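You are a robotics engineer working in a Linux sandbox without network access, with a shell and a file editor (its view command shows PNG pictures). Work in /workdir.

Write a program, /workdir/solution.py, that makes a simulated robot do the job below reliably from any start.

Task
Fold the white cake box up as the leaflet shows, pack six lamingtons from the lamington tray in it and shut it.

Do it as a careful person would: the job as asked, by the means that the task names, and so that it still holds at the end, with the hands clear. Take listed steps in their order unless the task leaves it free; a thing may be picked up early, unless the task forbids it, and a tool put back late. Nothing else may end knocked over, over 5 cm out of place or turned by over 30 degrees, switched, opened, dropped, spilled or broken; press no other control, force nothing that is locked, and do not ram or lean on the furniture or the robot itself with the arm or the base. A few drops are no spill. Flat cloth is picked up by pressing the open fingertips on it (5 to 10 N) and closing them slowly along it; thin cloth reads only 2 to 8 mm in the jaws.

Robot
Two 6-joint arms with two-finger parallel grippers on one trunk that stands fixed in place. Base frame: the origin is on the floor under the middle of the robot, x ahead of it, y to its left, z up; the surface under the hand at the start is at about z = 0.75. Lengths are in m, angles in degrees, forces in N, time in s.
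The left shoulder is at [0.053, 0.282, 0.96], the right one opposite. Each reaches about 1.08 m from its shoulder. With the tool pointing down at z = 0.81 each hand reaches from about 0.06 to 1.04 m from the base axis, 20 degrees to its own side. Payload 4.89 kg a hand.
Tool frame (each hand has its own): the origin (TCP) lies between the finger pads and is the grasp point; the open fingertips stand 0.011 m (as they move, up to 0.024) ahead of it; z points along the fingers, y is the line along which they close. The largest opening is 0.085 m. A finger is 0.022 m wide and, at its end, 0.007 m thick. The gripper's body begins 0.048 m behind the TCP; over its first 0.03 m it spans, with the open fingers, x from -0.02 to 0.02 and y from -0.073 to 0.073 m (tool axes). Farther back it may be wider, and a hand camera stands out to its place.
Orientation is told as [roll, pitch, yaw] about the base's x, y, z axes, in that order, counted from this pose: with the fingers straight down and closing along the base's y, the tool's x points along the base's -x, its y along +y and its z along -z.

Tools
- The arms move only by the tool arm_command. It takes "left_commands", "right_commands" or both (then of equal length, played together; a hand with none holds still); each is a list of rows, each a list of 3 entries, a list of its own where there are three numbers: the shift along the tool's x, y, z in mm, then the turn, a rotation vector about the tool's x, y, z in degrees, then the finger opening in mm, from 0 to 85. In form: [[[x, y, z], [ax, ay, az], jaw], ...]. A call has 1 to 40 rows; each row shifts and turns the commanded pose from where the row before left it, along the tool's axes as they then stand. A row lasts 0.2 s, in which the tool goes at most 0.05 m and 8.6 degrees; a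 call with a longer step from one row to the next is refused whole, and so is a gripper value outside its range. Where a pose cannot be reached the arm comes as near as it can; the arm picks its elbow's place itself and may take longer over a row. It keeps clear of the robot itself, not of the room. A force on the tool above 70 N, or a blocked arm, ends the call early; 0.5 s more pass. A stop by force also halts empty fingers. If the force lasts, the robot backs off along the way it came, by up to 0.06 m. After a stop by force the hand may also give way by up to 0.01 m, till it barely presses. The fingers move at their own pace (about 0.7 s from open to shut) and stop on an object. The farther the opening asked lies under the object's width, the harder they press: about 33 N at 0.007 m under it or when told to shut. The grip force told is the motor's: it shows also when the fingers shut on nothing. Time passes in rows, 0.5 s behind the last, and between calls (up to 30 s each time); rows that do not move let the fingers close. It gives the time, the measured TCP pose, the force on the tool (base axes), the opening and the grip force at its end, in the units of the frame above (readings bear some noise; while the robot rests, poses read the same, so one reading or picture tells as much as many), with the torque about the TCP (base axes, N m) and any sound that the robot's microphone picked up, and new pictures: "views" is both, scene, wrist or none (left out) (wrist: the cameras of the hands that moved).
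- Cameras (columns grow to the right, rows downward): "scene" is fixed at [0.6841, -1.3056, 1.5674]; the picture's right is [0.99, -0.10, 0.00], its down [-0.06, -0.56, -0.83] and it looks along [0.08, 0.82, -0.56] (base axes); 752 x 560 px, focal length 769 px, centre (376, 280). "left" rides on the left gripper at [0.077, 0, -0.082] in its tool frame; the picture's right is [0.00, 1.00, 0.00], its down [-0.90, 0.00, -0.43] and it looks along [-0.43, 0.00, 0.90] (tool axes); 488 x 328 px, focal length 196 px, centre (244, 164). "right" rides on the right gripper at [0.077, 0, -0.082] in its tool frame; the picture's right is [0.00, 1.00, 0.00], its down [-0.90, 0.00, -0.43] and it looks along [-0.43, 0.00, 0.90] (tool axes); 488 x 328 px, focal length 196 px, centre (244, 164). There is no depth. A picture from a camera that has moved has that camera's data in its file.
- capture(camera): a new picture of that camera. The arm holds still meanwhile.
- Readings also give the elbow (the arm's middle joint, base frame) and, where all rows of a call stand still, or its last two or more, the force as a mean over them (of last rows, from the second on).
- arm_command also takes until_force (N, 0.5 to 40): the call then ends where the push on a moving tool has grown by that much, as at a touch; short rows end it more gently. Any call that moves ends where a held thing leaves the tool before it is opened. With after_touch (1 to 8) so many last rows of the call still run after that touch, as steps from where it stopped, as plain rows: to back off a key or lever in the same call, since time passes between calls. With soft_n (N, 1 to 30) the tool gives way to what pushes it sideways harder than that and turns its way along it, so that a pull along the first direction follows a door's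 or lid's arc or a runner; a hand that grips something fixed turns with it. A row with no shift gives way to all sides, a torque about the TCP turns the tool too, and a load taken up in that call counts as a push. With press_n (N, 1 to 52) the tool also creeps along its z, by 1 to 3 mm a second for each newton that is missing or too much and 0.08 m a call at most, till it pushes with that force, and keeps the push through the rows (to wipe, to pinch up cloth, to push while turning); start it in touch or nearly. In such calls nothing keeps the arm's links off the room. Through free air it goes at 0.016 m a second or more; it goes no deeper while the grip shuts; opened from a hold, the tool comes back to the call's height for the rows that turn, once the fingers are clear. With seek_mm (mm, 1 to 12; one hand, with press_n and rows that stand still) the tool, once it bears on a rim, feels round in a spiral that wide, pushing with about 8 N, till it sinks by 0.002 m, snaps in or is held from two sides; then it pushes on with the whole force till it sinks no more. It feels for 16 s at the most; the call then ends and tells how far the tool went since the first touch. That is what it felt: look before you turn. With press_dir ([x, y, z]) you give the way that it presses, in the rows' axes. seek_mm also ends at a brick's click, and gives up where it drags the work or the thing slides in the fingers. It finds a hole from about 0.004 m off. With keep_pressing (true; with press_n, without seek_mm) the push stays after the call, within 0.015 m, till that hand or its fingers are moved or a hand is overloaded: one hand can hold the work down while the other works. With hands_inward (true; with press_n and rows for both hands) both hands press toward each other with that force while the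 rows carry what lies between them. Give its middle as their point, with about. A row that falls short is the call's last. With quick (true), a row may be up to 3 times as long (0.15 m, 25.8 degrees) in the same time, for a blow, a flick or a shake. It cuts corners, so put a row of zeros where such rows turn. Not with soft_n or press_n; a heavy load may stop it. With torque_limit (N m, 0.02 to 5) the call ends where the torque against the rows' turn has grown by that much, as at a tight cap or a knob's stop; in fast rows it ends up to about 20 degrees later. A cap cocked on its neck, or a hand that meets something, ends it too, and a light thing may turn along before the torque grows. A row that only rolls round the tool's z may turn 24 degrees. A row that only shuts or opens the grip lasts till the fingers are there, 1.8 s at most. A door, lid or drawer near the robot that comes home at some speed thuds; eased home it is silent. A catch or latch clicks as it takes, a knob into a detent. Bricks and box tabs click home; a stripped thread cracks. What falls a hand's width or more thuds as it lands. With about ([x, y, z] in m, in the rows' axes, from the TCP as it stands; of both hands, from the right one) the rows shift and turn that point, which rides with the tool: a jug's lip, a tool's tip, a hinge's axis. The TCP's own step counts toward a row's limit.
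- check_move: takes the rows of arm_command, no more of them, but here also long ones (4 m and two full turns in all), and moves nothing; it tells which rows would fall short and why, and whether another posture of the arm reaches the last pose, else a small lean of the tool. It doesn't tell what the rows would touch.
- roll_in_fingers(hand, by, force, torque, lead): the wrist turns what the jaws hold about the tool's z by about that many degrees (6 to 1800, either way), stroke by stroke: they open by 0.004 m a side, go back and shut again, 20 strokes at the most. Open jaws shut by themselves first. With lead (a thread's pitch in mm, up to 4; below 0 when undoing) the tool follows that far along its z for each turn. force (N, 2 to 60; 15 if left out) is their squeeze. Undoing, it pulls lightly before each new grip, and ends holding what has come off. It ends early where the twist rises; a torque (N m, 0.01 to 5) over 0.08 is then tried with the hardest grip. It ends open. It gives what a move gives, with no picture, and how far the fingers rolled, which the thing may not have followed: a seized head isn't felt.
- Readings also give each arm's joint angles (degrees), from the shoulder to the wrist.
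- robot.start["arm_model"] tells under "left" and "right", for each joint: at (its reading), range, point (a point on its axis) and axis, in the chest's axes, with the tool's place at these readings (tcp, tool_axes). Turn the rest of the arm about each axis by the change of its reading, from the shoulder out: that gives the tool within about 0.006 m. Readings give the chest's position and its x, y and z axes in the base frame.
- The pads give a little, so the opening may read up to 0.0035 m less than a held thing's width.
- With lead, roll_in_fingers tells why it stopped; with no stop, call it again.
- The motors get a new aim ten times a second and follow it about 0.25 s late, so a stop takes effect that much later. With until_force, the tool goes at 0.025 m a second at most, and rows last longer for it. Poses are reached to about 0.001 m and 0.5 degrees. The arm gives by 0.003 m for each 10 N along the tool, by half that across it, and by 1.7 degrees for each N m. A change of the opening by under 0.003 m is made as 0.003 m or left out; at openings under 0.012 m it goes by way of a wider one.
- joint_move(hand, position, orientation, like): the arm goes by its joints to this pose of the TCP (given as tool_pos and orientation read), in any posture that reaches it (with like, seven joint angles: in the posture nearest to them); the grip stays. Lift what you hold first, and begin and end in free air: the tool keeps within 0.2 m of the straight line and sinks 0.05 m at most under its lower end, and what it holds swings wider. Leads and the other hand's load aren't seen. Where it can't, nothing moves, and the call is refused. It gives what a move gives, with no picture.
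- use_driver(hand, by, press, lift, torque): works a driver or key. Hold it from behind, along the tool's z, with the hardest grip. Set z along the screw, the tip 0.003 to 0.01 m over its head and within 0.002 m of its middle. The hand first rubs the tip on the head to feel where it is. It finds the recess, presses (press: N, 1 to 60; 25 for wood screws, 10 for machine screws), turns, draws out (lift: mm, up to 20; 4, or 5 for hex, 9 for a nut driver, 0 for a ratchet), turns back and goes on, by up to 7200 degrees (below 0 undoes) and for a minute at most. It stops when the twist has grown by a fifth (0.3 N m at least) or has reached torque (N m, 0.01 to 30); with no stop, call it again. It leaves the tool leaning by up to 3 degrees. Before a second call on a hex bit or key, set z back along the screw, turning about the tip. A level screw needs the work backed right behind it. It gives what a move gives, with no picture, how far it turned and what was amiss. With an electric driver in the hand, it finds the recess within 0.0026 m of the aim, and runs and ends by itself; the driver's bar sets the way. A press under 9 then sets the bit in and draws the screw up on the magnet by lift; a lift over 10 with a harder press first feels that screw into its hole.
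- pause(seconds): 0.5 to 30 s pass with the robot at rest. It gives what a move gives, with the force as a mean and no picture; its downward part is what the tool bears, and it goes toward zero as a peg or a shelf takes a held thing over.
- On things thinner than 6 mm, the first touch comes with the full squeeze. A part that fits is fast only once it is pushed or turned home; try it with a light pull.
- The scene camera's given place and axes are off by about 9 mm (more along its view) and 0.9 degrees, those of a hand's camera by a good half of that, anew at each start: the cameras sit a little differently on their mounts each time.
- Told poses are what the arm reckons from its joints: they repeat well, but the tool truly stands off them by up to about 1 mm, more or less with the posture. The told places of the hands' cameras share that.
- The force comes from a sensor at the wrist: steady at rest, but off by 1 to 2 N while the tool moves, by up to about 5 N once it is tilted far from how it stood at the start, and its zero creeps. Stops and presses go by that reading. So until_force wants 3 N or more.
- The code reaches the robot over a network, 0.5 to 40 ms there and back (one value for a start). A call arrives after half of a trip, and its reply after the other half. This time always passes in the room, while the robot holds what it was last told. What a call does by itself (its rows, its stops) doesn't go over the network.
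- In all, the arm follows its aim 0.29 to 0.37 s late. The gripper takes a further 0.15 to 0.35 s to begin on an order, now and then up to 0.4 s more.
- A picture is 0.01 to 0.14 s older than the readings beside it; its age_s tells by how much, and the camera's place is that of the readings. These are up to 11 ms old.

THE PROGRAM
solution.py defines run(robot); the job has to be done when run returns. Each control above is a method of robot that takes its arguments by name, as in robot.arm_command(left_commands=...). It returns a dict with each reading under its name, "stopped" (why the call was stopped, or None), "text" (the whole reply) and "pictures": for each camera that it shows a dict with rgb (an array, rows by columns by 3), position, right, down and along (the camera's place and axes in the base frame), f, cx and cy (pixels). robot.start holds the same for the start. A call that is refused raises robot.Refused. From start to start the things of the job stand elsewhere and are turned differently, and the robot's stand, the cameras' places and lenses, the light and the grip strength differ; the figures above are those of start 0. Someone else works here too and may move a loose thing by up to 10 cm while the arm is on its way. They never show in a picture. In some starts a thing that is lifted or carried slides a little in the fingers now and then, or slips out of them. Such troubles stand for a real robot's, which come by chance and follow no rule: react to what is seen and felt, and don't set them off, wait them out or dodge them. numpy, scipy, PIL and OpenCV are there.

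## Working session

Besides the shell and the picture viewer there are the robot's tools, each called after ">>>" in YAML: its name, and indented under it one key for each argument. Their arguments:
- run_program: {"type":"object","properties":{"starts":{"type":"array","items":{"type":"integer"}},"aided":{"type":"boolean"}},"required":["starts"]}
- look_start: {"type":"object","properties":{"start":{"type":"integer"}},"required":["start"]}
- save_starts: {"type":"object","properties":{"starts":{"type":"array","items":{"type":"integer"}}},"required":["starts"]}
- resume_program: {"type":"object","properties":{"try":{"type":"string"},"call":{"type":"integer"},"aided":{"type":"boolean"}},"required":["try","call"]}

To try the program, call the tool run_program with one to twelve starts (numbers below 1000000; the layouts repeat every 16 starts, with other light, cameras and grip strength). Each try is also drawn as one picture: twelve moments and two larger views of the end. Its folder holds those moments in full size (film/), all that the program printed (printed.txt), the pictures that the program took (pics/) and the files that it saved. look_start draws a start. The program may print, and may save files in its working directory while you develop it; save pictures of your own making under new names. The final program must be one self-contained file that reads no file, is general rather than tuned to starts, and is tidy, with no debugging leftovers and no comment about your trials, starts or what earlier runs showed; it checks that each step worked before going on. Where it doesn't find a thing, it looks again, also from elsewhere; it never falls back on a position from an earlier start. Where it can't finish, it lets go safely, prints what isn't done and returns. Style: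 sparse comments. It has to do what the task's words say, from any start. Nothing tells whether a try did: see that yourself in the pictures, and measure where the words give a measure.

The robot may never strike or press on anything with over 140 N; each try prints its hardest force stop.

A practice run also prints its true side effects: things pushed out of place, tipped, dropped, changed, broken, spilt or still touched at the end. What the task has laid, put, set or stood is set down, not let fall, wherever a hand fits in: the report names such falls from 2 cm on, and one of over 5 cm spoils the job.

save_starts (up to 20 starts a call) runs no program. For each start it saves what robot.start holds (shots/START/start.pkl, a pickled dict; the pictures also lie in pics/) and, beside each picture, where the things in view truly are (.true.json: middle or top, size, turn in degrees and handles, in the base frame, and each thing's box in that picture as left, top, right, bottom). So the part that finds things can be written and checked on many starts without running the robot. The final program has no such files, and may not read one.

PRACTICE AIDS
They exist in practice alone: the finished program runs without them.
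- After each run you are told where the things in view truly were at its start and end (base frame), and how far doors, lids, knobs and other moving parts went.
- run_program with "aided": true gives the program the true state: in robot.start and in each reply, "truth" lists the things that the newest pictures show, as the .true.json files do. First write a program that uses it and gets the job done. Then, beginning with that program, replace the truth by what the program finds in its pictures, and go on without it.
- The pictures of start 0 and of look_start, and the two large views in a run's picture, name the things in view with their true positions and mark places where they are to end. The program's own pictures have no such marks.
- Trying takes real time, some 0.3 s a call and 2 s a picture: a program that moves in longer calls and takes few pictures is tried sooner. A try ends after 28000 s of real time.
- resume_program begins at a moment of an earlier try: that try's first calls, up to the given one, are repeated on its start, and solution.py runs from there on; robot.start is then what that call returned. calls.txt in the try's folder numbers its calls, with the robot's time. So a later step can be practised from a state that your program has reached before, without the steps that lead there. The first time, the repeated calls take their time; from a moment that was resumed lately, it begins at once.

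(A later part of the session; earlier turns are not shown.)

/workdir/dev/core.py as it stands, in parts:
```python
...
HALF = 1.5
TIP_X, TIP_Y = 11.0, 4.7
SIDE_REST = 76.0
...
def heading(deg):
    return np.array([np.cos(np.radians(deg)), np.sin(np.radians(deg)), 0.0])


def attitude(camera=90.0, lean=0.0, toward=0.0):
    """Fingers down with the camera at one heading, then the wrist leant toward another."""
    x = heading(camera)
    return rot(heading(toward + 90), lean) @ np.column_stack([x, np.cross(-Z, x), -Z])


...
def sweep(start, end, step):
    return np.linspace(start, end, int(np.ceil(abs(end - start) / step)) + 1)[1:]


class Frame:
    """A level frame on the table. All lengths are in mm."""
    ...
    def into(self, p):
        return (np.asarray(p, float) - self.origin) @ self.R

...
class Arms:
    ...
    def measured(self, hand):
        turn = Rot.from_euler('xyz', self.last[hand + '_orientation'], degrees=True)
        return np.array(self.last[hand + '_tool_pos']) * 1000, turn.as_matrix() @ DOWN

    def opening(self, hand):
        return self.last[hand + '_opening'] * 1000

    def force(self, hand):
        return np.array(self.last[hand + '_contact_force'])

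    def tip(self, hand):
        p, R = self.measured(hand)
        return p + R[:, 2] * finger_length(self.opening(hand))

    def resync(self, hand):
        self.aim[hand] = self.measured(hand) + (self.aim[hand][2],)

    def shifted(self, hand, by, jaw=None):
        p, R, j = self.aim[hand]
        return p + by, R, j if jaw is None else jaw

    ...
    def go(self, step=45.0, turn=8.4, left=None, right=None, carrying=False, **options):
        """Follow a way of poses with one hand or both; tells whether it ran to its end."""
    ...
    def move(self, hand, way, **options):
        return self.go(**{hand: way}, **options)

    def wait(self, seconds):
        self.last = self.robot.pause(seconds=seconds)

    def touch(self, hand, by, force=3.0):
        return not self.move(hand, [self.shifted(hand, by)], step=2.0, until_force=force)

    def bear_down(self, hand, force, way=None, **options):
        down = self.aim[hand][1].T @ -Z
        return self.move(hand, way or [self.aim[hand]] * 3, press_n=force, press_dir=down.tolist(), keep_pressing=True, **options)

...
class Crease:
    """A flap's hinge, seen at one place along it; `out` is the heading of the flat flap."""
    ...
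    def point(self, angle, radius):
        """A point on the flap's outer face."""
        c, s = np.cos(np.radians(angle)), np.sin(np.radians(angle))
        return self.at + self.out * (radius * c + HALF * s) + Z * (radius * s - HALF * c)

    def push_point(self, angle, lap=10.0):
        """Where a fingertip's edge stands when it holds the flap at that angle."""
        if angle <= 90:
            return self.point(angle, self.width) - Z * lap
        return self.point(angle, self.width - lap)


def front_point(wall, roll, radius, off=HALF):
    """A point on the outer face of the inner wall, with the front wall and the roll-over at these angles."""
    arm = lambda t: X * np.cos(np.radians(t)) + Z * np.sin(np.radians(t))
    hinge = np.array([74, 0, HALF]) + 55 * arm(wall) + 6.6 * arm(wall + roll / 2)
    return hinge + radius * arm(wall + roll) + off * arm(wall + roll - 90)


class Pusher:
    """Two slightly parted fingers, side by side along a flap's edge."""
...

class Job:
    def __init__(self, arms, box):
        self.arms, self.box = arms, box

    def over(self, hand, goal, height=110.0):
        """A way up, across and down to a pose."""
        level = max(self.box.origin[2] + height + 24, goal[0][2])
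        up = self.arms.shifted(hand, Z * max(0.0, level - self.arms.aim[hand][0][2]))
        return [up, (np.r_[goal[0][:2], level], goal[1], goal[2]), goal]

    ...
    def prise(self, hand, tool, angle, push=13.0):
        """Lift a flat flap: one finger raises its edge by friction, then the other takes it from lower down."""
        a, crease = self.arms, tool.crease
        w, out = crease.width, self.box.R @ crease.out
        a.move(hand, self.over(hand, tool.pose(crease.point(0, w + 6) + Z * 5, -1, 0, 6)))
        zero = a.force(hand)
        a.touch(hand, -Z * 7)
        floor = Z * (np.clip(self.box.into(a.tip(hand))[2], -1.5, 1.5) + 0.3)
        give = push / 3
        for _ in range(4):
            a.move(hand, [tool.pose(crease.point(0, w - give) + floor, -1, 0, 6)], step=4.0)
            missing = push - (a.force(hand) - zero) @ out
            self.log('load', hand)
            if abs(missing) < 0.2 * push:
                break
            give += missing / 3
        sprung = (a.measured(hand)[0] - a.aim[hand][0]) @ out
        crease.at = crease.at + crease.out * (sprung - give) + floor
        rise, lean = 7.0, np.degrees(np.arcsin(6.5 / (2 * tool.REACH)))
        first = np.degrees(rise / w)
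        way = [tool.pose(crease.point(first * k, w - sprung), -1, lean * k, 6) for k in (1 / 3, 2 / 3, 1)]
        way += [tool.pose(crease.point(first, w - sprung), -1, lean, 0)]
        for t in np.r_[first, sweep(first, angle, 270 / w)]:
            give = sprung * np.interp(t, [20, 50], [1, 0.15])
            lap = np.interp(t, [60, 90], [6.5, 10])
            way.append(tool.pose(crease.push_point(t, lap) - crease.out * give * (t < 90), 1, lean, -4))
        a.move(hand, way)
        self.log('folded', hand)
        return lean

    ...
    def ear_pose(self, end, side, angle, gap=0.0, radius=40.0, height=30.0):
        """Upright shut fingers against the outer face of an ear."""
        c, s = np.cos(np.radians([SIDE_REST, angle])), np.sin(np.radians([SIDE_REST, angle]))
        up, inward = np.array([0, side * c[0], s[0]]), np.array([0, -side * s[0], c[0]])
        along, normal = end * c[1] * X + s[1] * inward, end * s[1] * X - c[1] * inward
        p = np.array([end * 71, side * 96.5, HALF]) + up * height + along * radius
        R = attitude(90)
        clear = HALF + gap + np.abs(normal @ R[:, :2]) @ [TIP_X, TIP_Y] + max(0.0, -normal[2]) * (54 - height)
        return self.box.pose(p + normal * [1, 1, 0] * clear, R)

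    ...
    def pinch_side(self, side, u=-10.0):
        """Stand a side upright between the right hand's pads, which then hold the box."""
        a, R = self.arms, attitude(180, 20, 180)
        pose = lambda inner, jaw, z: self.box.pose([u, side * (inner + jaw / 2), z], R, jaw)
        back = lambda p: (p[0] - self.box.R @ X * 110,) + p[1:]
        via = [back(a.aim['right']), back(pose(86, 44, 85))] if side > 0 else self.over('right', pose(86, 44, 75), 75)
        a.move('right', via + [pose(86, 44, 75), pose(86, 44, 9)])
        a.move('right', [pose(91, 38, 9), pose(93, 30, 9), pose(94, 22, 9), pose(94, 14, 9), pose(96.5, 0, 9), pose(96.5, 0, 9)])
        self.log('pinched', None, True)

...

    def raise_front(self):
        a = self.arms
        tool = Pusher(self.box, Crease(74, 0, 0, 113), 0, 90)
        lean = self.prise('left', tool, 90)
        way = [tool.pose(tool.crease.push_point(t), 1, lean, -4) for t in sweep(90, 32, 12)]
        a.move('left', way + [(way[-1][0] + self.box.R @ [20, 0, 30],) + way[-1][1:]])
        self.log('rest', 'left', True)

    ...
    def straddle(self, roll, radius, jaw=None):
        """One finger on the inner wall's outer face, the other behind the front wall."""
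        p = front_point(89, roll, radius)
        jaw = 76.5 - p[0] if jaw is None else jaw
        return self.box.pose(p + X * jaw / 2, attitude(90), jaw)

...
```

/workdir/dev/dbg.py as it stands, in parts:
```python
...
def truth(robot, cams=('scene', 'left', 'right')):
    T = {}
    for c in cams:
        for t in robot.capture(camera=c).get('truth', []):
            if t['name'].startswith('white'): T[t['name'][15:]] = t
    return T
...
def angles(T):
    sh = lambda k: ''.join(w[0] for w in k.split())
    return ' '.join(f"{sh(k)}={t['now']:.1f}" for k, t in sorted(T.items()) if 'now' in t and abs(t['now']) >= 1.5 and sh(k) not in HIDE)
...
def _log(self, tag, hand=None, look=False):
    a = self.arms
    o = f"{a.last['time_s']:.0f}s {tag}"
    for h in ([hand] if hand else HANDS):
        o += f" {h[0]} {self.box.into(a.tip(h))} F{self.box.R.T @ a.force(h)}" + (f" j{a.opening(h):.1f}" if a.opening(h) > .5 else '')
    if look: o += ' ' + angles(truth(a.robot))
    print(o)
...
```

View /tmp/m.png

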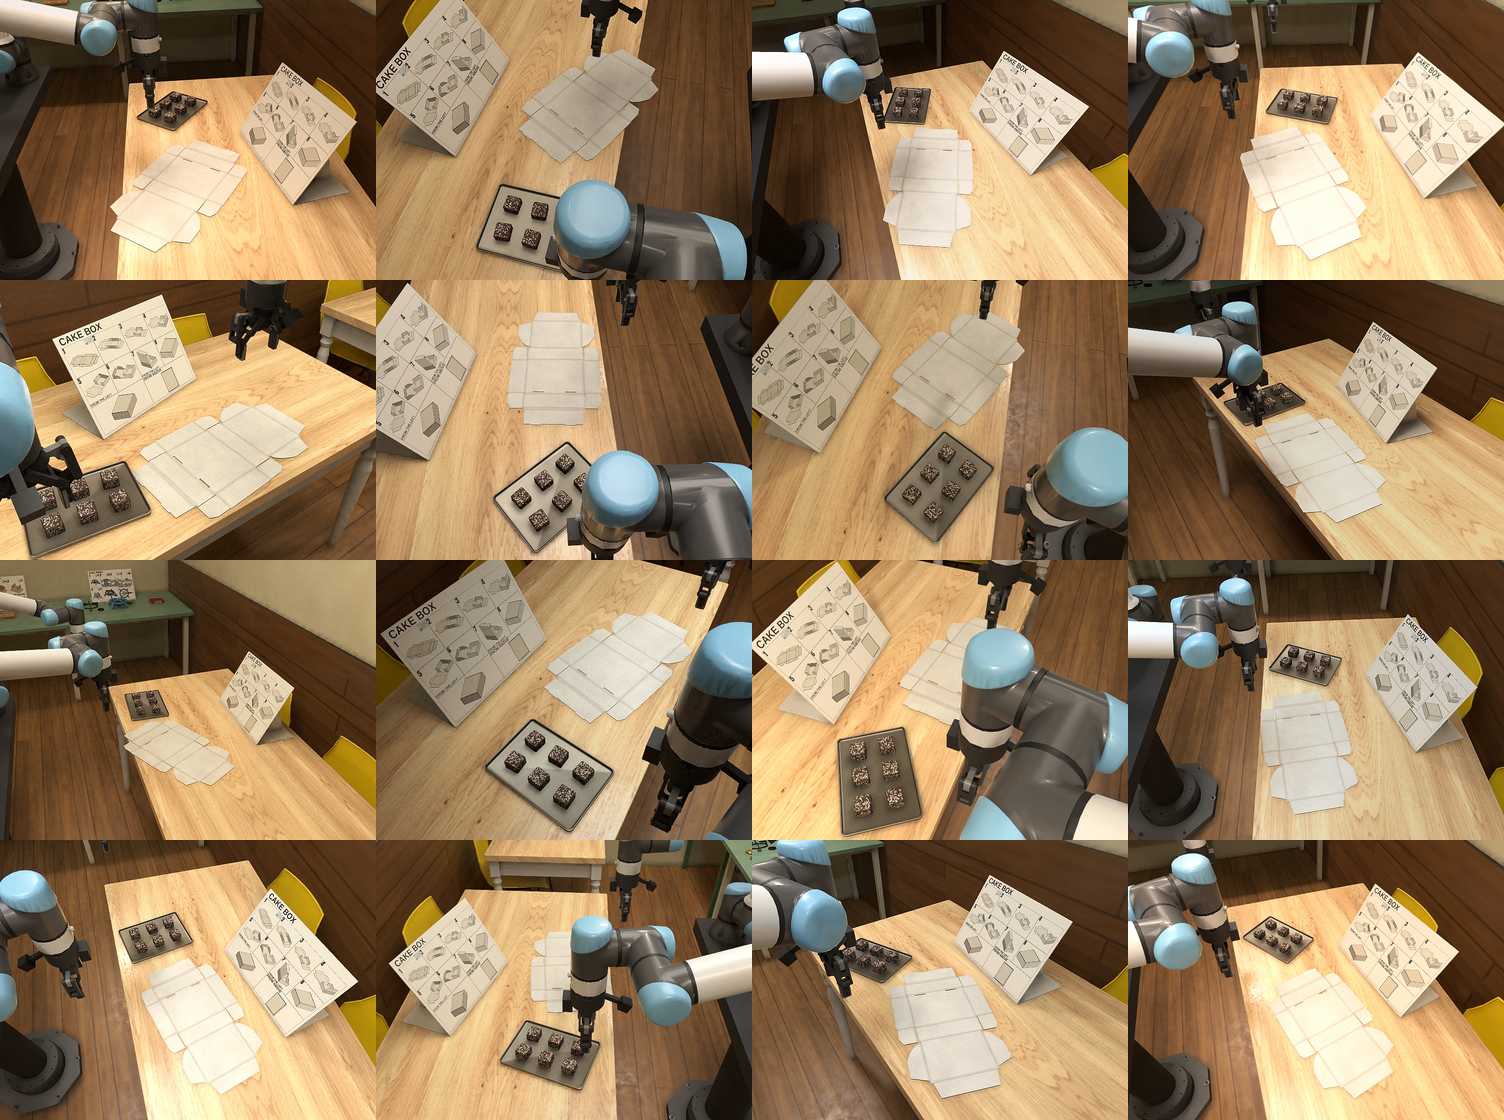

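```bash
cd /workdir && for r in 023 024 025 026 027 028; do echo "== $r"; f=$(ls runs/${r}_*/solution.py); sed -n '/^Arms.go = go2/,$p' $f | tail -n +2; [ $r != 023 ] && cut -c1-190 runs/${r}_*/printed.txt | tail -22; done 2>&1 | head -230
```

```text
== 023
== 024
  TXT stops so far: 2, the hardest at 105 N
MISS left [-31.1 -12.7  -2.6] [-1.2 -0.8  5. ]
178s open 48 l [40.9 28.9 62.7] F[-0.8  1.2  5. ] j49.7 fw=85.1 iw=38.4 lfe=88.7 ls=81.8 rfe=88.7 rs=81.8 wt=51.4
  TXT stops so far: 2, the hardest at 105 N
MISS left [-29.4 -13.1  -1.3] [ 0.2 -3.3  7.7]
180s roll 100 l [39.9 27.3 55.4] F[-3.3 -0.1  7.7] j51.2 fw=85.1 iw=46.8 lfe=88.6 ls=82.1 rfe=88.6 rs=82.1 wt=50.3
  TXT stops so far: 2, the hardest at 105 N
MISS left [-27.9 -12.2  -1.2] [ 0.7 -1.   6.6]
183s roll 115 l [42.2 25.6 44.7] F[-1.  -0.7  6.6] j48.4 fw=83.9 iw=42.9 lfe=88.4 ls=82.2 rfe=88.4 rs=82.2 wt=52.4
  TXT stops so far: 2, the hardest at 105 N
MISS left [-26.8 -13.   -1. ] [-1.7  0.5  8.9]
185s roll 130 l [44.5 24.5 36.7] F[0.5 1.7 8.9] j44.5 fw=83.4 iw=42.8 lfe=88.4 ls=81.9 rfe=88.4 rs=81.9 wt=51.3
  TXT stops so far: 2, the hardest at 105 N
MISS left [-26.4 -15.2   2.7] [-1.9 -4.9 12.6]
186s roll 145 l [46.1 24.2 34.9] F[-4.9  2.  12.6] j44.9 fw=83.5 iw=48.7 lfe=88.3 ls=82.0 rfe=88.3 wt=49.5
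  TXT stops so far: 2, the hardest at 105 N
MISS left [-24.7 -15.4   2. ] [-0.4 -4.6 11.8]
187s roll 160 l [50.1 22.5 31. ] F[-4.6  0.5 11.8] j44.9 fw=83.6 iw=54.3 lfe=88.4 ls=82.3 rfe=88.4 wt=47.4
  TXT stops so far: 2, the hardest at 105 N
MISS left [-24.4 -15.7   2.2] [-0.6 -5.2 11.3]
188s roll 172 l [53.2 22.2 29.7] F[-5.2  0.7 11.3] j45.2 fw=83.7 iw=57.3 lfe=88.4 ls=82.6 rfe=88.4 wt=46.6
BOX [0.699, -0.205, 0.752] -179.0 0 fw=83.7 iw=57.3 lfe=88.4 ls=82.6 rfe=88.4 wt=46.6
== 025
def run(robot):
    HIDE.update(['lbe','rbe'])
    a = Arms(robot)
    j = Job(a, true_box(robot))
    j.pinch_side(1)
    true_box(robot)
    j.roll_in()
    true_box(robot)
BOX [0.718, -0.192, 0.751] -178.0 0 fw=90.4 iw=13.0 lfe=90.1 ls=87.9 rfe=105.4 rs=79.7 wt=58.3
172s pinched l [35.  -2.5 72. ] F[-0.2 -1.4  2.8] r [-11.4  97.6   8.5] F[-2.2  2.5  1.8] j3.2 fw=90.4 iw=9.5 lfe=90.2 ls=88.0 rfe=90.0 rs=89.9 wt=62.7
BOX [0.717, -0.192, 0.751] -178.0 0 fw=90.4 iw=9.5 lfe=90.2 ls=88.0 rfe=90.0 rs=89.9 wt=62.7
173s open 0 l [27.7  0.3 63.7] F[ 1.7 -0.8  2.5] fw=90.5 iw=10.3 lfe=90.0 ls=88.5 rfe=90.0 rs=89.9 wt=73.4
175s open 8 l [31.3  0.3 63.5] F[-1.4 -0.7  2.4] j8.1 fw=90.0 iw=10.0 lfe=89.6 ls=88.6 rfe=89.6 rs=89.8 wt=74.7
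176s open 16 l [36.1  0.6 63.6] F[-1.3  0.4  2.1] j16.4 fw=88.0 iw=9.4 lfe=89.4 ls=88.0 rfe=89.5 rs=89.7 wt=76.9
178s open 24 l [40.1  0.5 63.8] F[-0.8  0.2  2.5] j24.4 fw=88.1 iw=9.0 lfe=90.7 ls=87.7 rfe=89.5 rs=89.7 wt=77.1
179s open 32 l [44.4  0.4 63.4] F[-1.   0.3  2.1] j32.4 fw=87.8 iw=8.6 lfe=90.3 ls=87.8 rfe=89.5 rs=89.7 wt=78.1
180s open 40 l [49.3  0.1 64.4] F[-0.9  1.   2.7] j40.8 fw=87.3 iw=8.5 lfe=89.7 ls=87.7 rfe=89.4 rs=89.7 wt=78.1
181s open 48 l [53.4  0.2 63.2] F[-1.3  0.7  2.3] j48.0 fw=86.6 iw=8.3 lfe=89.3 ls=87.8 rfe=89.4 rs=89.7 wt=79.6
183s roll 100 l [53.3  0.2 55.5] F[-0.6  0.6  4.5] j48.4 fw=86.4 iw=9.7 lfe=89.3 ls=88.6 rfe=89.4 rs=89.7 wt=87.3
STOP stopped in row 3 (left hand): the held thing left the tool; the commanded pose is now the measured one
185s roll 115 l [55.1  0.  44.6] F[ 0.6 -0.   4.2] j43.6 fw=90.4 iw=12.0 lfe=93.6 ls=90.4 rfe=90.0 rs=89.9 wt=96.3
186s roll 130 l [56.9 -0.  38.4] F[-0.3  0.8  5.5] j38.0 fw=90.5 iw=21.8 lfe=93.0 ls=90.5 rfe=90.1 rs=90.0 wt=98.3
188s roll 145 l [60.7 -0.3 32.1] F[-1.1 -0.2  5.6] j30.8 fw=90.4 iw=37.6 lfe=91.2 ls=90.5 rfe=90.0 rs=90.0 wt=98.2
STOP stopped in row 2 (left hand): the held thing left the tool; the commanded pose is now the measured one
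189s roll 160 l [64.7 -0.3 28.9] F[-0.3 -0.2  1.2] j22.4 fw=90.4 iw=55.3 ls=90.5 rfe=90.0 rs=90.0 wt=97.8
191s roll 172 l [67.5 -0.5 29. ] F[-3.2  1.9  7.2] j18.9 fw=89.0 iw=63.5 ls=90.3 rfe=89.6 rs=90.0 wt=96.7
BOX [0.718, -0.191, 0.752] -178.0 0 fw=89.0 iw=63.5 ls=90.3 rfe=89.6 rs=90.0 wt=96.7
== 026
def run(robot):
    HIDE.update(['lbe','rbe'])
    a = Arms(robot)
    j = Job(a, true_box(robot))
    for jaw, u in ((15, 69), (12, 70.5), (0, 70.7), (0, 70.7)):
        a.move('left', [j.box.pose([u, 0, 22], attitude(90), jaw)], step=4.0)
        j.log(f'sq {jaw}', None, True)
        print(a.last['text'][-200:] if 'click' in a.last['text'] else '', a.last['left_gripper_force'], a.last.get('sound'))
    j.let_go('left')
    j.log('free', None, True)
    j.let_go('right')
    true_box(robot)
    print(a.last.keys())
BOX [0.718, -0.191, 0.752] -178.0 0 fw=88.9 iw=63.5 ls=90.3 rfe=89.6 rs=90.0 wt=96.7
192s sq 15 l [66.8 -0.5 28.7] F[-7.3  1.5 19. ] j18.9 r [-11.7  96.9   8.5] F[ 0.6 -2.7 -0.6] j2.9 fw=88.9 iw=63.6 ls=90.3 rfe=89.6 rs=90.0 wt=96.7
 13.0 None
MISS left [ 0.5 -3.2  6.5] [-0.8 -9.6 18.1]
194s sq 12 l [67.1 -0.5 28.7] F[-9.6  1.1 18.1] j18.5 r [-11.5  96.9   8.6] F[ 1.6 -2.6 -0.8] j2.9 fw=88.9 iw=64.0 ls=90.3 rfe=89.6 rs=89.9 wt=96.4
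 22.2 None
MISS left [ 0.5 -3.3  7. ] [-0.7 -8.8 19.3]
195s sq 0 l [67.2 -0.5 28.7] F[-8.8  1.  19.3] j18.5 r [-11.4  96.9   8.6] F[ 1.7 -3.  -0.8] j2.9 fw=88.9 iw=64.3 ls=90.3 rfe=89.6 rs=89.9 wt=96.2
 22.5 None
MISS left [ 0.6 -3.3  7.3] [-0.9 -8.6 18.9]
196s sq 0 l [67.1 -0.5 29. ] F[-8.6  1.2 18.9] j18.5 r [-11.3  96.9   8.5] F[ 2.  -2.9 -0.7] j2.9 fw=88.9 iw=64.5 ls=90.3 rfe=89.6 rs=89.9 wt=96.1
 21.8 None
MISS left [ 0.4 -3.4  8. ] [ 0.1 -1.7  2.6]
198s free l [71.8 -0.1 88.6] F[ 0.2 -0.   0.1] j30.4 r [-12.1  96.9   8.6] F[-0.5 -0.6 -0.3] j2.9 fw=51.9 iw=35.8 lfe=81.8 ls=79.7 rfe=87.1 rs=89.6 wt=56.6
BOX [0.718, -0.191, 0.752] -178.0 0 fw=51.8 iw=35.8 lfe=81.8 ls=79.7 rfe=79.9 rs=79.4 wt=56.6
dict_keys(['stopped', 'text', 'time_s', 'left_tool_pos', 'left_orientation', 'left_contact_force', 'left_torque', 'left_opening', 'left_gripper_force', 'left_joint angles', 'left_elbow', 'ri
== 027
def run(robot):
    HIDE.update(['lbe','rbe','lfe','rfe'])
    a = Arms(robot)
    j = Job(a, true_box(robot))
    a.move('left', [j.straddle(roll, r) for roll, r in ((100, 42), (115, 43), (130, 44), (145, 45))], step=4.0)
    j.log('145', 'left', True)
    a.move('left', [j.straddle(158, 45)], step=4.0)
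    j.log('158', 'left', True)
    for jaw, z in ((20, 14), (16, 16), (12, 18), (0, 19), (0, 17), (0, 14)):
        a.move('left', [j.box.pose([76 - max(jaw, 9.6) / 2, 0, z], attitude(90), jaw)], step=4.0)
        j.log(f'sq {jaw} {z}', 'left', True)
        print(a.last['left_gripper_force'])
    j.let_go('left')
    j.log('free', None, True)
    j.let_go('right')
    true_box(robot)
BOX [0.718, -0.191, 0.751] -178.0 0 fw=86.6 iw=8.3 ls=87.7 rs=89.7 wt=79.6
STOP stopped in row 11 (left hand): the held thing left the tool; the commanded pose is now the measured one
186s 145 l [58.1  0.4 24. ] F[-1.3  0.6  4.7] j36.0 fw=90.4 iw=41.6 ls=90.4 rs=90.0 wt=97.9
STOP stopped in row 2 (left hand): the held thing left the tool; the commanded pose is now the measured one
188s 158 l [62.2 -0.3 18. ] F[-2.4  0.7  2.8] j27.6 fw=90.2 iw=55.8 ls=90.4 rs=90.0 wt=97.4
190s sq 20 14 l [65.3  0.1 16.9] F[-3.7  0.3  6.6] j23.1 fw=88.9 iw=64.2 ls=90.1 rs=89.9 wt=96.2
8.2
192s sq 16 16 l [66.8 -0.1 17.1] F[-4.  -0.4  2.8] j22.0 fw=88.9 iw=69.2 ls=90.0 rs=89.8 wt=92.6
16.7
193s sq 12 18 l [68.7  0.1 17.8] F[-6.4  0.1  0.4] j20.0 fw=88.8 iw=78.9 ls=89.6 rs=89.7 wt=86.0
22.7
194s sq 0 19 l [69.3  0.5 17.9] F[-7.8  0.5 -0.4] j19.6 fw=88.8 iw=81.5 ls=89.6 rs=89.7 wt=84.2
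20.6
196s sq 0 17 l [70.2 -0.  17.6] F[-5.3  1.4  2.5] j17.2 fw=89.0 iw=90.7 ls=89.5 rs=89.6 wt=78.2
26.4
197s sq 0 14 l [70.  -0.  17.3] F[-3.7  1.6  6.4] j16.8 fw=89.0 iw=92.2 ls=89.4 rs=89.6 wt=77.3
25.4
200s free l [71.6  0.2 83.8] F[-0.3 -0.1 -0.4] j30.4 r [-12.   96.7   8.5] F[-1.1 -0.6 -0.4] j2.9 fw=89.4 iw=101.7 ls=89.2 rs=89.6 wt=71.8
BOX [0.718, -0.191, 0.752] -178.0 0 fw=89.4 iw=101.6 ls=89.2 rs=89.6 wt=71.8
== 028
def run(robot):
    HIDE.update(['lbe','rbe','lfe','rfe'])
    a = Arms(robot)
    j = Job(a, true_box(robot))
    P = lambda u, z, jaw: j.box.pose([u, 0, z], attitude(90), jaw)
    a.move('left', [P(68, 70, 26), P(68, 10, 26)])
    for jaw, z in ((16, 10), (12, 11), (0, 12), (0, 12)):
        a.move('left', [P(76 - max(jaw, 9.6) / 2, z, jaw)], step=4.0)
        j.log(f'sq {jaw} {z}', 'left', True)
        print(a.last['left_gripper_force'])
    j.let_go('left')
    j.log('free', 'left', True)
    a.move('left', [j.box.pose([68, 0, 75], attitude(0))])
    for z in (60, 57, 54, 51, 48):
        a.move('left', [j.box.pose([68, 0, z], attitude(0))], step=4.0)
        j.log(f'top {z}', 'left', True)
    a.lift_off('left', 50)
    true_box(robot)
BOX [0.718, -0.191, 0.752] -178.0 0 fw=89.4 iw=101.6 ls=89.2 rs=89.6 wt=71.8
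205s sq 16 10 l [68.1 -0.6 10.4] F[-0.1 -0.4  0.3] j16.4 fw=89.4 iw=101.6 ls=89.2 rs=89.6 wt=71.8
0.0
206s sq 12 11 l [69.9 -0.8 11.1] F[ 0.2 -0.3  0.2] j14.8 fw=89.4 iw=101.8 ls=89.2 rs=89.6 wt=71.7
8.2
208s sq 0 12 l [71.3 -0.5 11.3] F[-0.4 -0.1 -0.5] j9.2 fw=90.0 iw=109.2 ls=88.8 rs=89.2 wt=70.9
25.8
209s sq 0 12 l [71.3 -0.5 11.4] F[-0.1 -0.2 -0.4] j9.2 fw=90.0 iw=109.2 ls=88.8 rs=89.2 wt=70.9
26.2
211s free l [71.6 -0.1 82.2] F[-0.2 -0.1 -0.9] j30.4 fw=89.7 iw=103.1 ls=88.5 rs=88.8 wt=75.9
216s top 60 l [67.6 -0.1 60.3] F[-0.  -0.3  0.5] fw=89.7 iw=103.1 ls=88.5 rs=88.8 wt=75.9
217s top 57 l [67.5 -0.3 58.8] F[-0.3 -0.1  2.9] fw=89.6 iw=100.6 ls=88.7 rs=88.7 wt=78.5
  TXT heard: click, click
218s top 54 l [67.4 -0.3 58.4] F[0.8 1.1 7.1] fw=89.6 iw=98.3 ls=88.8 rs=88.8 wt=80.9
MISS left [ 0.1 -0.9  7. ] [-2.3  1.1 13. ]
218s top 51 l [67.1 -0.2 58. ] F[ 1.2  2.3 13. ] fw=89.9 iw=98.3 ls=88.8 rs=88.8 wt=80.9
MISS left [ 0.1 -0.9  9.7] [-3.   0.3 17.5]
219s top 48 l [67.1 -0.2 57.7] F[ 0.4  3.  17.5] fw=89.8 iw=95.8 ls=88.9 rs=88.9 wt=83.4
BOX [0.717, -0.19, 0.752] -178.0 0 fw=89.5 iw=95.3 ls=88.9 rs=88.9 wt=83.9
```

```bash
cd /workdir && python3 - <<'E'
s=open('dev/core.py').read()
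i=s.index('class Job:')
open('dev/core_old.py','w').write(s)
open('dev/core.py','w').write(s[:i])
E
cat > dev/job.py <<'E'
FOLD_AT, PACK_AT = (710.0, -200.0), (710.0, -85.0)
TABLE = 750.0
SLOTS = [(u, v) for u in (-26, 22) for v in (-56, 0, 56)]


def wrap(deg, period=360.0):
    return (deg + period / 2) % period - period / 2


class Job:
    def __init__(self, robot):
        self.arms = Arms(robot)
        self.sight = Sight(self.arms)
        self.box = None

    def over(self, hand, goal, height=110.0):
        """A way up, across and down to a pose."""
        level = max(TABLE + height + 24, goal[0][2])
        up = self.arms.shifted(hand, Z * max(0.0, level - self.arms.aim[hand][0][2]))
        return [up, (np.r_[goal[0][:2], level], goal[1], goal[2]), goal]

    def look(self, hand, u, tag, z=230.0, v=0.0, camera=90.0):
        a = self.arms
        a.move(hand, self.over(hand, self.box.pose([u, v, z], attitude(camera), a.aim[hand][2]), 150))
        self.box = self.sight.box(hand, tag) or self.box

    def hold(self, hand, u, R, force=35.0, z=3.0, height=110.0):
        a = self.arms
        a.move(hand, self.over(hand, self.box.pose([u, 0, z + 9], R), height))
        a.touch(hand, -Z * 16)
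        a.bear_down(hand, force)

    def release(self, hand):
        a = self.arms
        a.move(hand, [a.shifted(hand, Z * 40)], step=10.0)
        a.resync(hand)

    def let_go(self, hand, jaw=30.0, rise=70.0):
        a = self.arms
        a.move(hand, [a.shifted(hand, 0, jaw)])
        a.move(hand, [a.shifted(hand, Z * rise)])

    def slide_tray(self, tray, by):
        a = self.arms
        side = min(range(4), key=lambda k: heading(tray.yaw + 90 * k) @ [1, 0.6, 0])
        rim = heading(90 * side) * [95, 135, 0] * 0.98
        R = attitude(wrap(90 * side + 90 + tray.yaw - 180, 180) + 180 - tray.yaw)
        a.move('left', self.over('left', tray.pose(rim + Z * 6, R, 30)))
        a.move('left', [a.shifted('left', 0, 0)] * 2)
        self.log('tray pinched', 'left')
        a.move('left', [a.shifted('left', by)], step=10.0)
        self.log('tray slid', 'left')
        self.let_go('left', 24)

    def make_room(self):
        a = self.arms
        a.go(left=[Frame(640, 200, TABLE, 0).pose([0, 0, 260], attitude(180), 85)], right=[Frame(700, -260, TABLE, 0).pose([0, 0, 260], attitude(180), 85)])
        self.box = self.sight.box('right', 'first')
        tray = self.sight.tray('left', 'first')
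        near = min(tray.out([x, y, 0])[1] for x in (-95, 95) for y in (-135, 135))
        self.tray_shift = max(0.0, FOLD_AT[1] + 225 - near)
        self.tray_edge = near
        if self.tray_shift > 8:
            self.slide_tray(tray, Y * self.tray_shift)
        else:
            self.tray_shift = 0.0
        a.move('left', self.over('left', Frame(640, near + self.tray_shift + 150, TABLE, 0).pose([0, 0, 260], attitude(180), 85)))
        self.sight.tray('left', 'room')
        self.look('right', -60, 'cal1')
        self.look('right', -60, 'cal2', 330, 0, 180)
        self.look('right', -20, 'cal3', 200, 30, 0)
        self.look('right', -80, 'cal4', 170)

    def square_up(self):
        a, goal = self.arms, Frame(*FOLD_AT, TABLE, 90)
        for _ in range(4):
            box = self.box
            shift, turn = goal.origin - box.origin, wrap(goal.yaw - box.yaw)
            if np.linalg.norm(shift) < 12 and abs(turn) < 4:
                return
            via = (box.origin + goal.origin) / 2
            while np.linalg.norm(via - box.origin) + np.linalg.norm(goal.origin - via) < 5.5 * abs(turn):
                via = via - Y * 5
            share = np.linalg.norm(via - box.origin) / (np.linalg.norm(via - box.origin) + np.linalg.norm(goal.origin - via))
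            at = lambda frame, z: frame.pose([0, 0, z], attitude(90), 85)
            a.move('right', self.over('right', at(box, 12)))
            a.touch('right', -Z * 16)
            a.bear_down('right', 8)
            z = a.aim['right'][0][2] - at(box, 0)[0][2]
            a.bear_down('right', 8, [at(Frame(*via, box.yaw + turn * share), z), at(goal, z)], step=10.0, turn=3.0)
            self.release('right')
            self.look('right', -60, 'dragged')

    def prise(self, hand, tool, angle, push=13.0):
        """Lift a flat flap: one finger raises its edge by friction, then the other takes it from lower down."""
        a, crease = self.arms, tool.crease
        w, out = crease.width, self.box.R @ crease.out
        a.move(hand, self.over(hand, tool.pose(crease.point(0, w + 6) + Z * 5, -1, 0, 6)))
        zero = a.force(hand)
        a.touch(hand, -Z * 7)
        floor = Z * (np.clip(self.box.into(a.tip(hand))[2], -1.5, 1.5) + 0.3)
        give = push / 3
        for _ in range(4):
            a.move(hand, [tool.pose(crease.point(0, w - give) + floor, -1, 0, 6)], step=4.0)
            missing = push - (a.force(hand) - zero) @ out
            self.log('load', hand)
            if abs(missing) < 0.2 * push:
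                break
            give += missing / 3
        sprung = (a.measured(hand)[0] - a.aim[hand][0]) @ out
        crease.at = crease.at + crease.out * (sprung - give) + floor
        rise, lean = 7.0, np.degrees(np.arcsin(6.5 / (2 * tool.REACH)))
        first = np.degrees(rise / w)
        way = [tool.pose(crease.point(first * k, w - sprung), -1, lean * k, 6) for k in (1 / 3, 2 / 3, 1)]
        way += [tool.pose(crease.point(first, w - sprung), -1, lean, 0)]
        for t in np.r_[first, sweep(first, angle, 270 / w)]:
            give = sprung * np.interp(t, [20, 50], [1, 0.15])
            lap = np.interp(t, [60, 90], [6.5, 10])
            way.append(tool.pose(crease.push_point(t, lap) - crease.out * give * (t < 90), 1, lean, -4))
        a.move(hand, way)
        return lean

    def fold(self, hand, crease, camera, toward, angle, dwell):
        a, tool = self.arms, Pusher(self.box, crease, camera, toward)
        lean = self.prise(hand, tool, angle)
        a.wait(dwell)
        self.log('held', hand, True)
        back = [crease.push_point(t) for t in sweep(angle, 0.55 * angle - 14, 15)]
        a.move(hand, [tool.pose(p, 1, lean, -4) for p in back + [back[-1] + crease.out * 12 + Z * 5]])

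    def ear_pose(self, end, side, angle, gap=0.0, radius=40.0, height=30.0):
        """Upright shut fingers against the outer face of an ear."""
        c, s = np.cos(np.radians([SIDE_REST, angle])), np.sin(np.radians([SIDE_REST, angle]))
        up, inward = np.array([0, side * c[0], s[0]]), np.array([0, -side * s[0], c[0]])
        along, normal = end * c[1] * X + s[1] * inward, end * s[1] * X - c[1] * inward
        p = np.array([end * 71, side * 96.5, HALF]) + up * height + along * radius
        R = attitude(90)
        clear = HALF + gap + np.abs(normal @ R[:, :2]) @ [TIP_X, TIP_Y] + max(0.0, -normal[2]) * (54 - height)
        return self.box.pose(p + normal * [1, 1, 0] * clear, R)

    def tuck(self, hand, end, side, angle, dwell):
        a = self.arms
        a.move(hand, self.over(hand, self.ear_pose(end, side, 0, 9), 85))
        a.move(hand, [self.ear_pose(end, side, t) for t in sweep(-15, angle, 15)])
        a.wait(dwell)
        self.log('ear held', hand, True)
        way = [self.ear_pose(end, side, t) for t in sweep(angle, 0.55 * angle - 12, 20)]
        a.move(hand, way + [(way[-1][0] + Z * 50,) + way[-1][1:]])

    def fold_sides(self):
        a = self.arms
        a.move('right', [self.box.pose([-220, 0, 230], attitude(90), 20)])
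        self.look('left', 60, 'lcal1', 230)
        self.look('left', 80, 'lcal2', 300, 40, 0)
        self.look('left', 100, 'lcal3', 170, 60, 45)
        self.hold('left', 35, attitude(90, 30, 10))
        self.look('right', -110, 'held')
        for side in (-1, 1):
            self.fold('right', Crease(-15, side * 96.5, side * 90, 55), 90, 180, 136, 7)
        self.look('right', -90, 'sides', 170)

    def fold_ears(self):
        for side in (-1, 1):
            self.tuck('right', -1, side, 155, 3)
        self.look('right', -110, 'back ears', 170)
        self.release('left')
        self.hold('left', 160, attitude(90, 30, 10), 15)
        self.look('right', -20, 'held front', 170)
        for side in (-1, 1):
            self.tuck('right', 1, side, 150, 1)
        self.look('right', 0, 'ears', 170)

    def pinch_side(self, side, u=-10.0):
        """Stand a side upright between the right hand's pads, which then hold the box."""
        a, R = self.arms, attitude(180, 20, 180)
        pose = lambda inner, jaw, z: self.box.pose([u, side * (inner + jaw / 2), z], R, jaw)
        back = lambda p: (p[0] - self.box.R @ X * 110,) + p[1:]
        via = [back(a.aim['right']), back(pose(86, 44, 85))] if side > 0 else self.over('right', pose(86, 44, 75), 75)
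        a.move('right', via + [pose(86, 44, 75), pose(86, 44, 9)])
        a.move('right', [pose(91, 38, 9), pose(93, 30, 9), pose(94, 22, 9), pose(94, 14, 9), pose(96.5, 0, 9), pose(96.5, 0, 9)])
        self.log('pinched', 'right', True)

    def raise_front(self):
        a = self.arms
        self.release('left')
        a.move('left', self.over('left', self.box.pose([230, 0, 170], attitude(90), 20)))
        self.hold('right', -45, attitude(90, 35, 180))
        self.look('left', 150, 'before front', 170)
        tool = Pusher(self.box, Crease(74, 0, 0, 113), 0, 90)
        lean = self.prise('left', tool, 90)
        way = [tool.pose(tool.crease.push_point(t), 1, lean, -4) for t in sweep(90, 32, 12)]
        a.move('left', way + [(way[-1][0] + self.box.R @ [20, 0, 30],) + way[-1][1:]])
        self.release('right')
        self.look('left', 170, 'front raised', 150)

    def straddle(self, roll, radius, jaw=None):
        """One finger on the inner wall's outer face, the other behind the front wall."""
        p = front_point(89, roll, radius)
        jaw = 76.5 - p[0] if jaw is None else jaw
        return self.box.pose(p + X * jaw / 2, attitude(90), jaw)

    def roll_front(self):
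        a, flap, R = self.arms, Crease(74, 0, 0, 113), attitude(90)
        self.pinch_side(-1)
        self.box = self.sight.box('left', 'pinched')
        shut = lambda p: self.box.pose(p + X * TIP_Y, R)
        start = shut(flap.push_point(28))
        a.move('left', [(start[0] + self.box.R @ [15, 0, 30],) + start[1:], start])
        a.move('left', [shut(flap.push_point(t)) for t in sweep(28, 90, 8)])
        a.move('left', [shut(front_point(wall, roll, 44)) for wall, roll in ((90, 15), (90, 30), (90, 45), (89, 60), (88, 72), (87, 84))], step=4.0)
        self.log('hooked', 'left', True)
        self.let_go('right')
        self.pinch_side(1)
        for jaw in (0, 8, 16, 24, 32, 40, 48):
            a.move('left', [self.straddle(88, 44 - jaw / 16, jaw)], step=4.0)
        self.log('opened', 'left', True)
        a.move('left', [self.straddle(roll, r) for roll, r in ((100, 42), (115, 43), (130, 44), (145, 45), (158, 45))], step=4.0)
        self.log('rolled', 'left', True)
        grip = lambda jaw, z: self.box.pose([76 - max(jaw, 9.6) / 2, 0, z], R, jaw)
        for jaw, z in ((20, 14), (16, 16), (12, 18), (0, 19), (0, 17)):
            a.move('left', [grip(jaw, z)], step=4.0)
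        self.log('squeezed', 'left', True)
        for _ in range(4):
            if a.opening('left') < 11:
                break
            a.move('left', [self.box.pose([68, 0, 17], R, 26)])
            self.log('eased', 'left', True)
            a.move('left', [self.box.pose([68, 0, 10], R, 26)], step=4.0)
            for jaw, z in ((16, 10), (12, 11), (0, 12)):
                a.move('left', [grip(jaw, z)], step=4.0)
            self.log('squeezed', 'left', True)
        self.let_go('left')
        a.move('left', [self.box.pose([68, 0, 75], attitude(0))])
        a.move('left', [self.box.pose([68, 0, 46], attitude(0))], step=3.0)
        self.log('pressed', 'left', True)
        self.release('left')
        self.let_go('right')
        a.move('right', [self.box.pose([-170, 100, 120], attitude(180, 20, 180))])
        self.look('left', 60, 'rolled', 170)

    def shift_box(self, goal):
        a = self.arms
        grip = lambda frame, z, jaw: frame.pose([70.7, 0, z], attitude(90), jaw)
        a.move('left', self.over('left', grip(self.box, 25, 30), 85))
        a.move('left', [grip(self.box, 25, 0)] * 2)
        self.log('wall pinched', 'left')
        self.box = goal
        a.move('left', [grip(goal, 25.5, 0)], step=15.0)
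        self.let_go('left')

    def fold_lid_flaps(self):
        self.shift_box(Frame(*PACK_AT, TABLE, 90))
        self.look('right', -230, 'shifted', 170)
        self.hold('left', -160, attitude(90, 33, 10))
        self.look('right', -270, 'lid held', 170)
        for side in (-1, 1):
            self.fold('right', Crease(-213, side * 92.5, side * 90, 47), 90, 180, 163, 5)
        self.look('right', -270, 'wings', 170)
        self.fold('right', Crease(-267, 0, 180, 46), 180, 270, 114, 1)
        self.look('right', -270, 'flap', 170)
        self.release('left')

    def brace_front(self, force):
        self.hold('left', 77, attitude(0, 20, 0), force, 57, 110)

    def raise_back(self):
        a, chain = self.arms, Crease(-74, 0, 180, 194.5)
        self.brace_front(25)
        self.look('right', -200, 'braced', 170)
        edge = lambda t, r=201.5: self.box.pose(chain.point(t, r), attitude(0, np.interp(t, [5, 70], [45, 15]), 180), 20, TIP_X)
        a.move('right', self.over('right', edge(5.5, 240)) + [edge(5.5)])
        a.move('right', [edge(t) for t in sweep(5.5, 104, 5)])
        a.wait(2)
        self.log('back held', 'right', True)
        a.move('right', [edge(t) for t in sweep(104, 30, 8)] + [edge(30, 245)])
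        self.release('left')
        a.move('right', [self.box.pose([-330, 60, 190], attitude(90), 20)])
        self.look('left', 40, 'back up', 200)

    def pack(self):
        a = self.arms
        for u, v in SLOTS:
            a.move('left', self.over('left', Frame(660, self.tray_edge + self.tray_shift + 140, TABLE, 0).pose([0, 0, 220], attitude(180), 60)))
            cakes = [c for c in self.sight.cakes('left', 'tray') if self.box.into(c.origin)[0] > 80]
            cake = min(cakes, key=lambda c: c.origin[1])
            for _ in range(3):
                cake = Frame(*cake.origin, wrap(cake.yaw - 135, 90) + 135)
                a.move('left', self.over('left', cake.pose([0, 0, 60], attitude(0), 60), 90))
                seen = min(self.sight.cakes('left', 'hover'), key=lambda c: np.linalg.norm(c.origin - cake.origin))
                moved, cake = np.linalg.norm(seen.origin - cake.origin), Frame(*seen.origin, wrap(seen.yaw - cake.yaw, 90) + cake.yaw)
                if moved < 8:
                    break
                print('MOVED', moved)
            a.move('left', [cake.pose([0, 0, 14], attitude(0), 60)], step=15.0)
            a.move('left', [a.shifted('left', 0, 34)] * 3)
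            grip = a.last['left_gripper_force']
            way = self.over('left', self.box.pose([u, v, 17], attitude(0), 34), 82)
            ok = a.move('left', way[:2], carrying=True, step=30.0)
            self.sight.cakes('left', 'carried')
            ok = ok and a.move('left', way[2:], carrying=True, step=15.0)
            print('cake', ok, grip, a.last['left_gripper_force'], a.force('left'))
            a.move('left', [a.shifted('left', 0, 46)] * 2)
            a.move('left', [a.shifted('left', Z * 70)], step=20.0)
        self.look('left', 40, 'packed', 200)

    def shut(self):
        a = self.arms
        self.brace_front(15)
        chain, lid = Crease(-74, 0, 180, 194.5), Crease(-74, 0, 180, 139.5)
        lid.at = lid.at + 55 * Z
        edge = lambda p: self.box.pose(p, attitude(180, 12, 180), 20, -TIP_X)

        def on_lid(t):
            R, n = attitude(180, np.interp(t, [90, 130], [12, 25]), 180), (lid.point(t, 0) - lid.at) / HALF
            return self.box.pose(lid.point(t, np.interp(t, [90, 135], [124, 72])) + n * TIP_X * abs(n @ R[:, 0]), R, 20)

        a.move('right', self.over('right', edge(chain.push_point(18, 14) - X * 25), 170))
        a.move('right', [edge(chain.push_point(t, 14)) for t in sweep(12, 88, 6)])
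        a.move('right', [on_lid(t) for t in sweep(90, 144, 6)])
        self.log('lid', 'right', True)
        a.move('left', [a.shifted('left', Z * 14)], step=7.0)
        a.resync('left')
        hook = lambda u, z: self.box.pose([u, 0, z], attitude(0, 10, 0), 20, -TIP_X)
        a.move('left', [a.shifted('left', self.box.R @ [45, 0, 10]), hook(115, 95)])
        a.move('right', [on_lid(t) for t in sweep(144, 150, 4)])
        a.move('left', [hook(u, z) for u, z in ((88, 92), (76, 80), (66, 72), (57, 68))], step=6.0)
        self.log('flap in', None, True)
        a.go(left=[hook(u, 66) for u in np.linspace(57.5, 63, 8)], right=[on_lid(t) for t in sweep(150, 170, 2.5)])
        self.log('lowered', None, True)
        a.move('left', [hook(85, 75)], step=10.0)
        a.move('left', [hook(150, 120)])
        a.move('right', [on_lid(t) for t in sweep(170, 180.5, 2)])
        self.log('shut', 'right', True)
        a.move('right', [a.shifted('right', Z * 50)], step=10.0)
        self.look('right', -60, 'shut', 200)

    def tidy_up(self):
        a = self.arms
        if self.tray_shift:
            a.move('right', [Frame(600, -420, TABLE, 0).pose([0, 0, 260], attitude(180), 20)])
            by = min(0.0, self.tray_edge - 25 - self.box.out([76, 0, 0])[1])
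            push = lambda u, z: self.box.pose([u, 0, z], attitude(0, 15, 0), 85, -TIP_X)
            a.move('left', self.over('left', push(82, 18)))
            a.move('left', [push(76 + by, 18)], step=10.0)
            a.move('left', self.over('left', Frame(640, self.tray_edge + self.tray_shift + 150, TABLE, 0).pose([0, 0, 260], attitude(180), 85))[1:], )
            self.slide_tray(self.sight.tray('left', 'back'), -Y * self.tray_shift)
        a.go(left=[Frame(600, 300, TABLE, 0).pose([0, 0, 260], attitude(180), 85)], right=[Frame(600, -350, TABLE, 0).pose([0, 0, 260], attitude(180), 85)])
        self.sight.box('right', 'end')

    def log(self, *a):
        pass


STEPS = ['make_room', 'square_up', 'fold_sides', 'fold_ears', 'raise_front', 'roll_front', 'fold_lid_flaps', 'raise_back', 'pack', 'shut', 'tidy_up']


def run(robot):
    job = Job(robot)
    for step in STEPS:
        print('==', step)
        getattr(job, step)()
E
cat > dev/aided.py <<'E'
import pickle
class Sight:
    def __init__(self, arms):
        self.arms, self.n = arms, 0
    def shot(self, hand, tag):
        a = self.arms
        r = a.robot.capture(camera=hand)
        T = list(r['truth'])
        for c in ('scene',):
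            T += a.robot.capture(camera=c)['truth']
        self.n += 1
        pickle.dump(dict(tag=tag, hand=hand, pic=r['pictures'][hand], tool=a.measured(hand), jaw=a.opening(hand), truth=T, own=len(r['truth']), time=r['time_s']), open(f'look_{self.n:03d}.pkl', 'wb'))
        return T
    def box(self, hand, tag):
        T = {t['name'][15:]: t for t in self.shot(hand, tag) if t['name'].startswith('white')}
        if '' not in T:
            print('LOOK', tag, 'no base', angles(T))
            return None
        b = T['']
        print(f"{self.arms.last['time_s']:.0f}s LOOK", tag, b['centre'], b['yaw'], angles(T))
        return Frame(b['centre'][0] * 1000, b['centre'][1] * 1000, 750, (b['yaw'] - 90) % 360)
    def tray(self, hand, tag):
        T = self.shot(hand, tag)
        t = [t for t in T if t['name'] == 'lamington tray']
        if t:
            c, yaw = t[0]['centre'], t[0]['yaw']
        else:
            C = np.array(list({tuple(t['centre']) for t in T if t['name'] == 'lamington'}))
            c = C.mean(0)
            d = np.linalg.svd((C - c)[:, :2])[2][1]
            yaw = np.degrees(np.arctan2(d[1], d[0]))
        print('TRAY', tag, np.array(c) * 1000, yaw, len(t))
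        return Frame(c[0] * 1000, c[1] * 1000, 750, yaw)
    def cakes(self, hand, tag):
        C = {tuple(t['centre']): t for t in self.shot(hand, tag) if t['name'] == 'lamington'}
        return [Frame(c[0] * 1000, c[1] * 1000, c[2] * 1000 - 15, t['yaw']) for c, t in C.items()]
E
cat > dev/mk.sh <<'E'
#!/bin/sh
# usage: mk.sh part...   (parts in dev/, concatenated after core.py)
cd /workdir; { cat dev/core.py; for p in "$@"; do cat dev/$p.py; done; } > solution.py; python3 -m py_compile solution.py
E
python3 - <<'E'
s=open('/workdir/dev/dbg.py').read()
s=s.replace("""    if look: o += ' ' + angles(truth(a.robot))""","""    if look: o += ' ' + angles(truth(a.robot, (hand or 'left', 'scene')))""")
open('/workdir/dev/dbg.py','w').write(s)
E
dev/mk.sh aided job dbg
```

```text
(no output)
```

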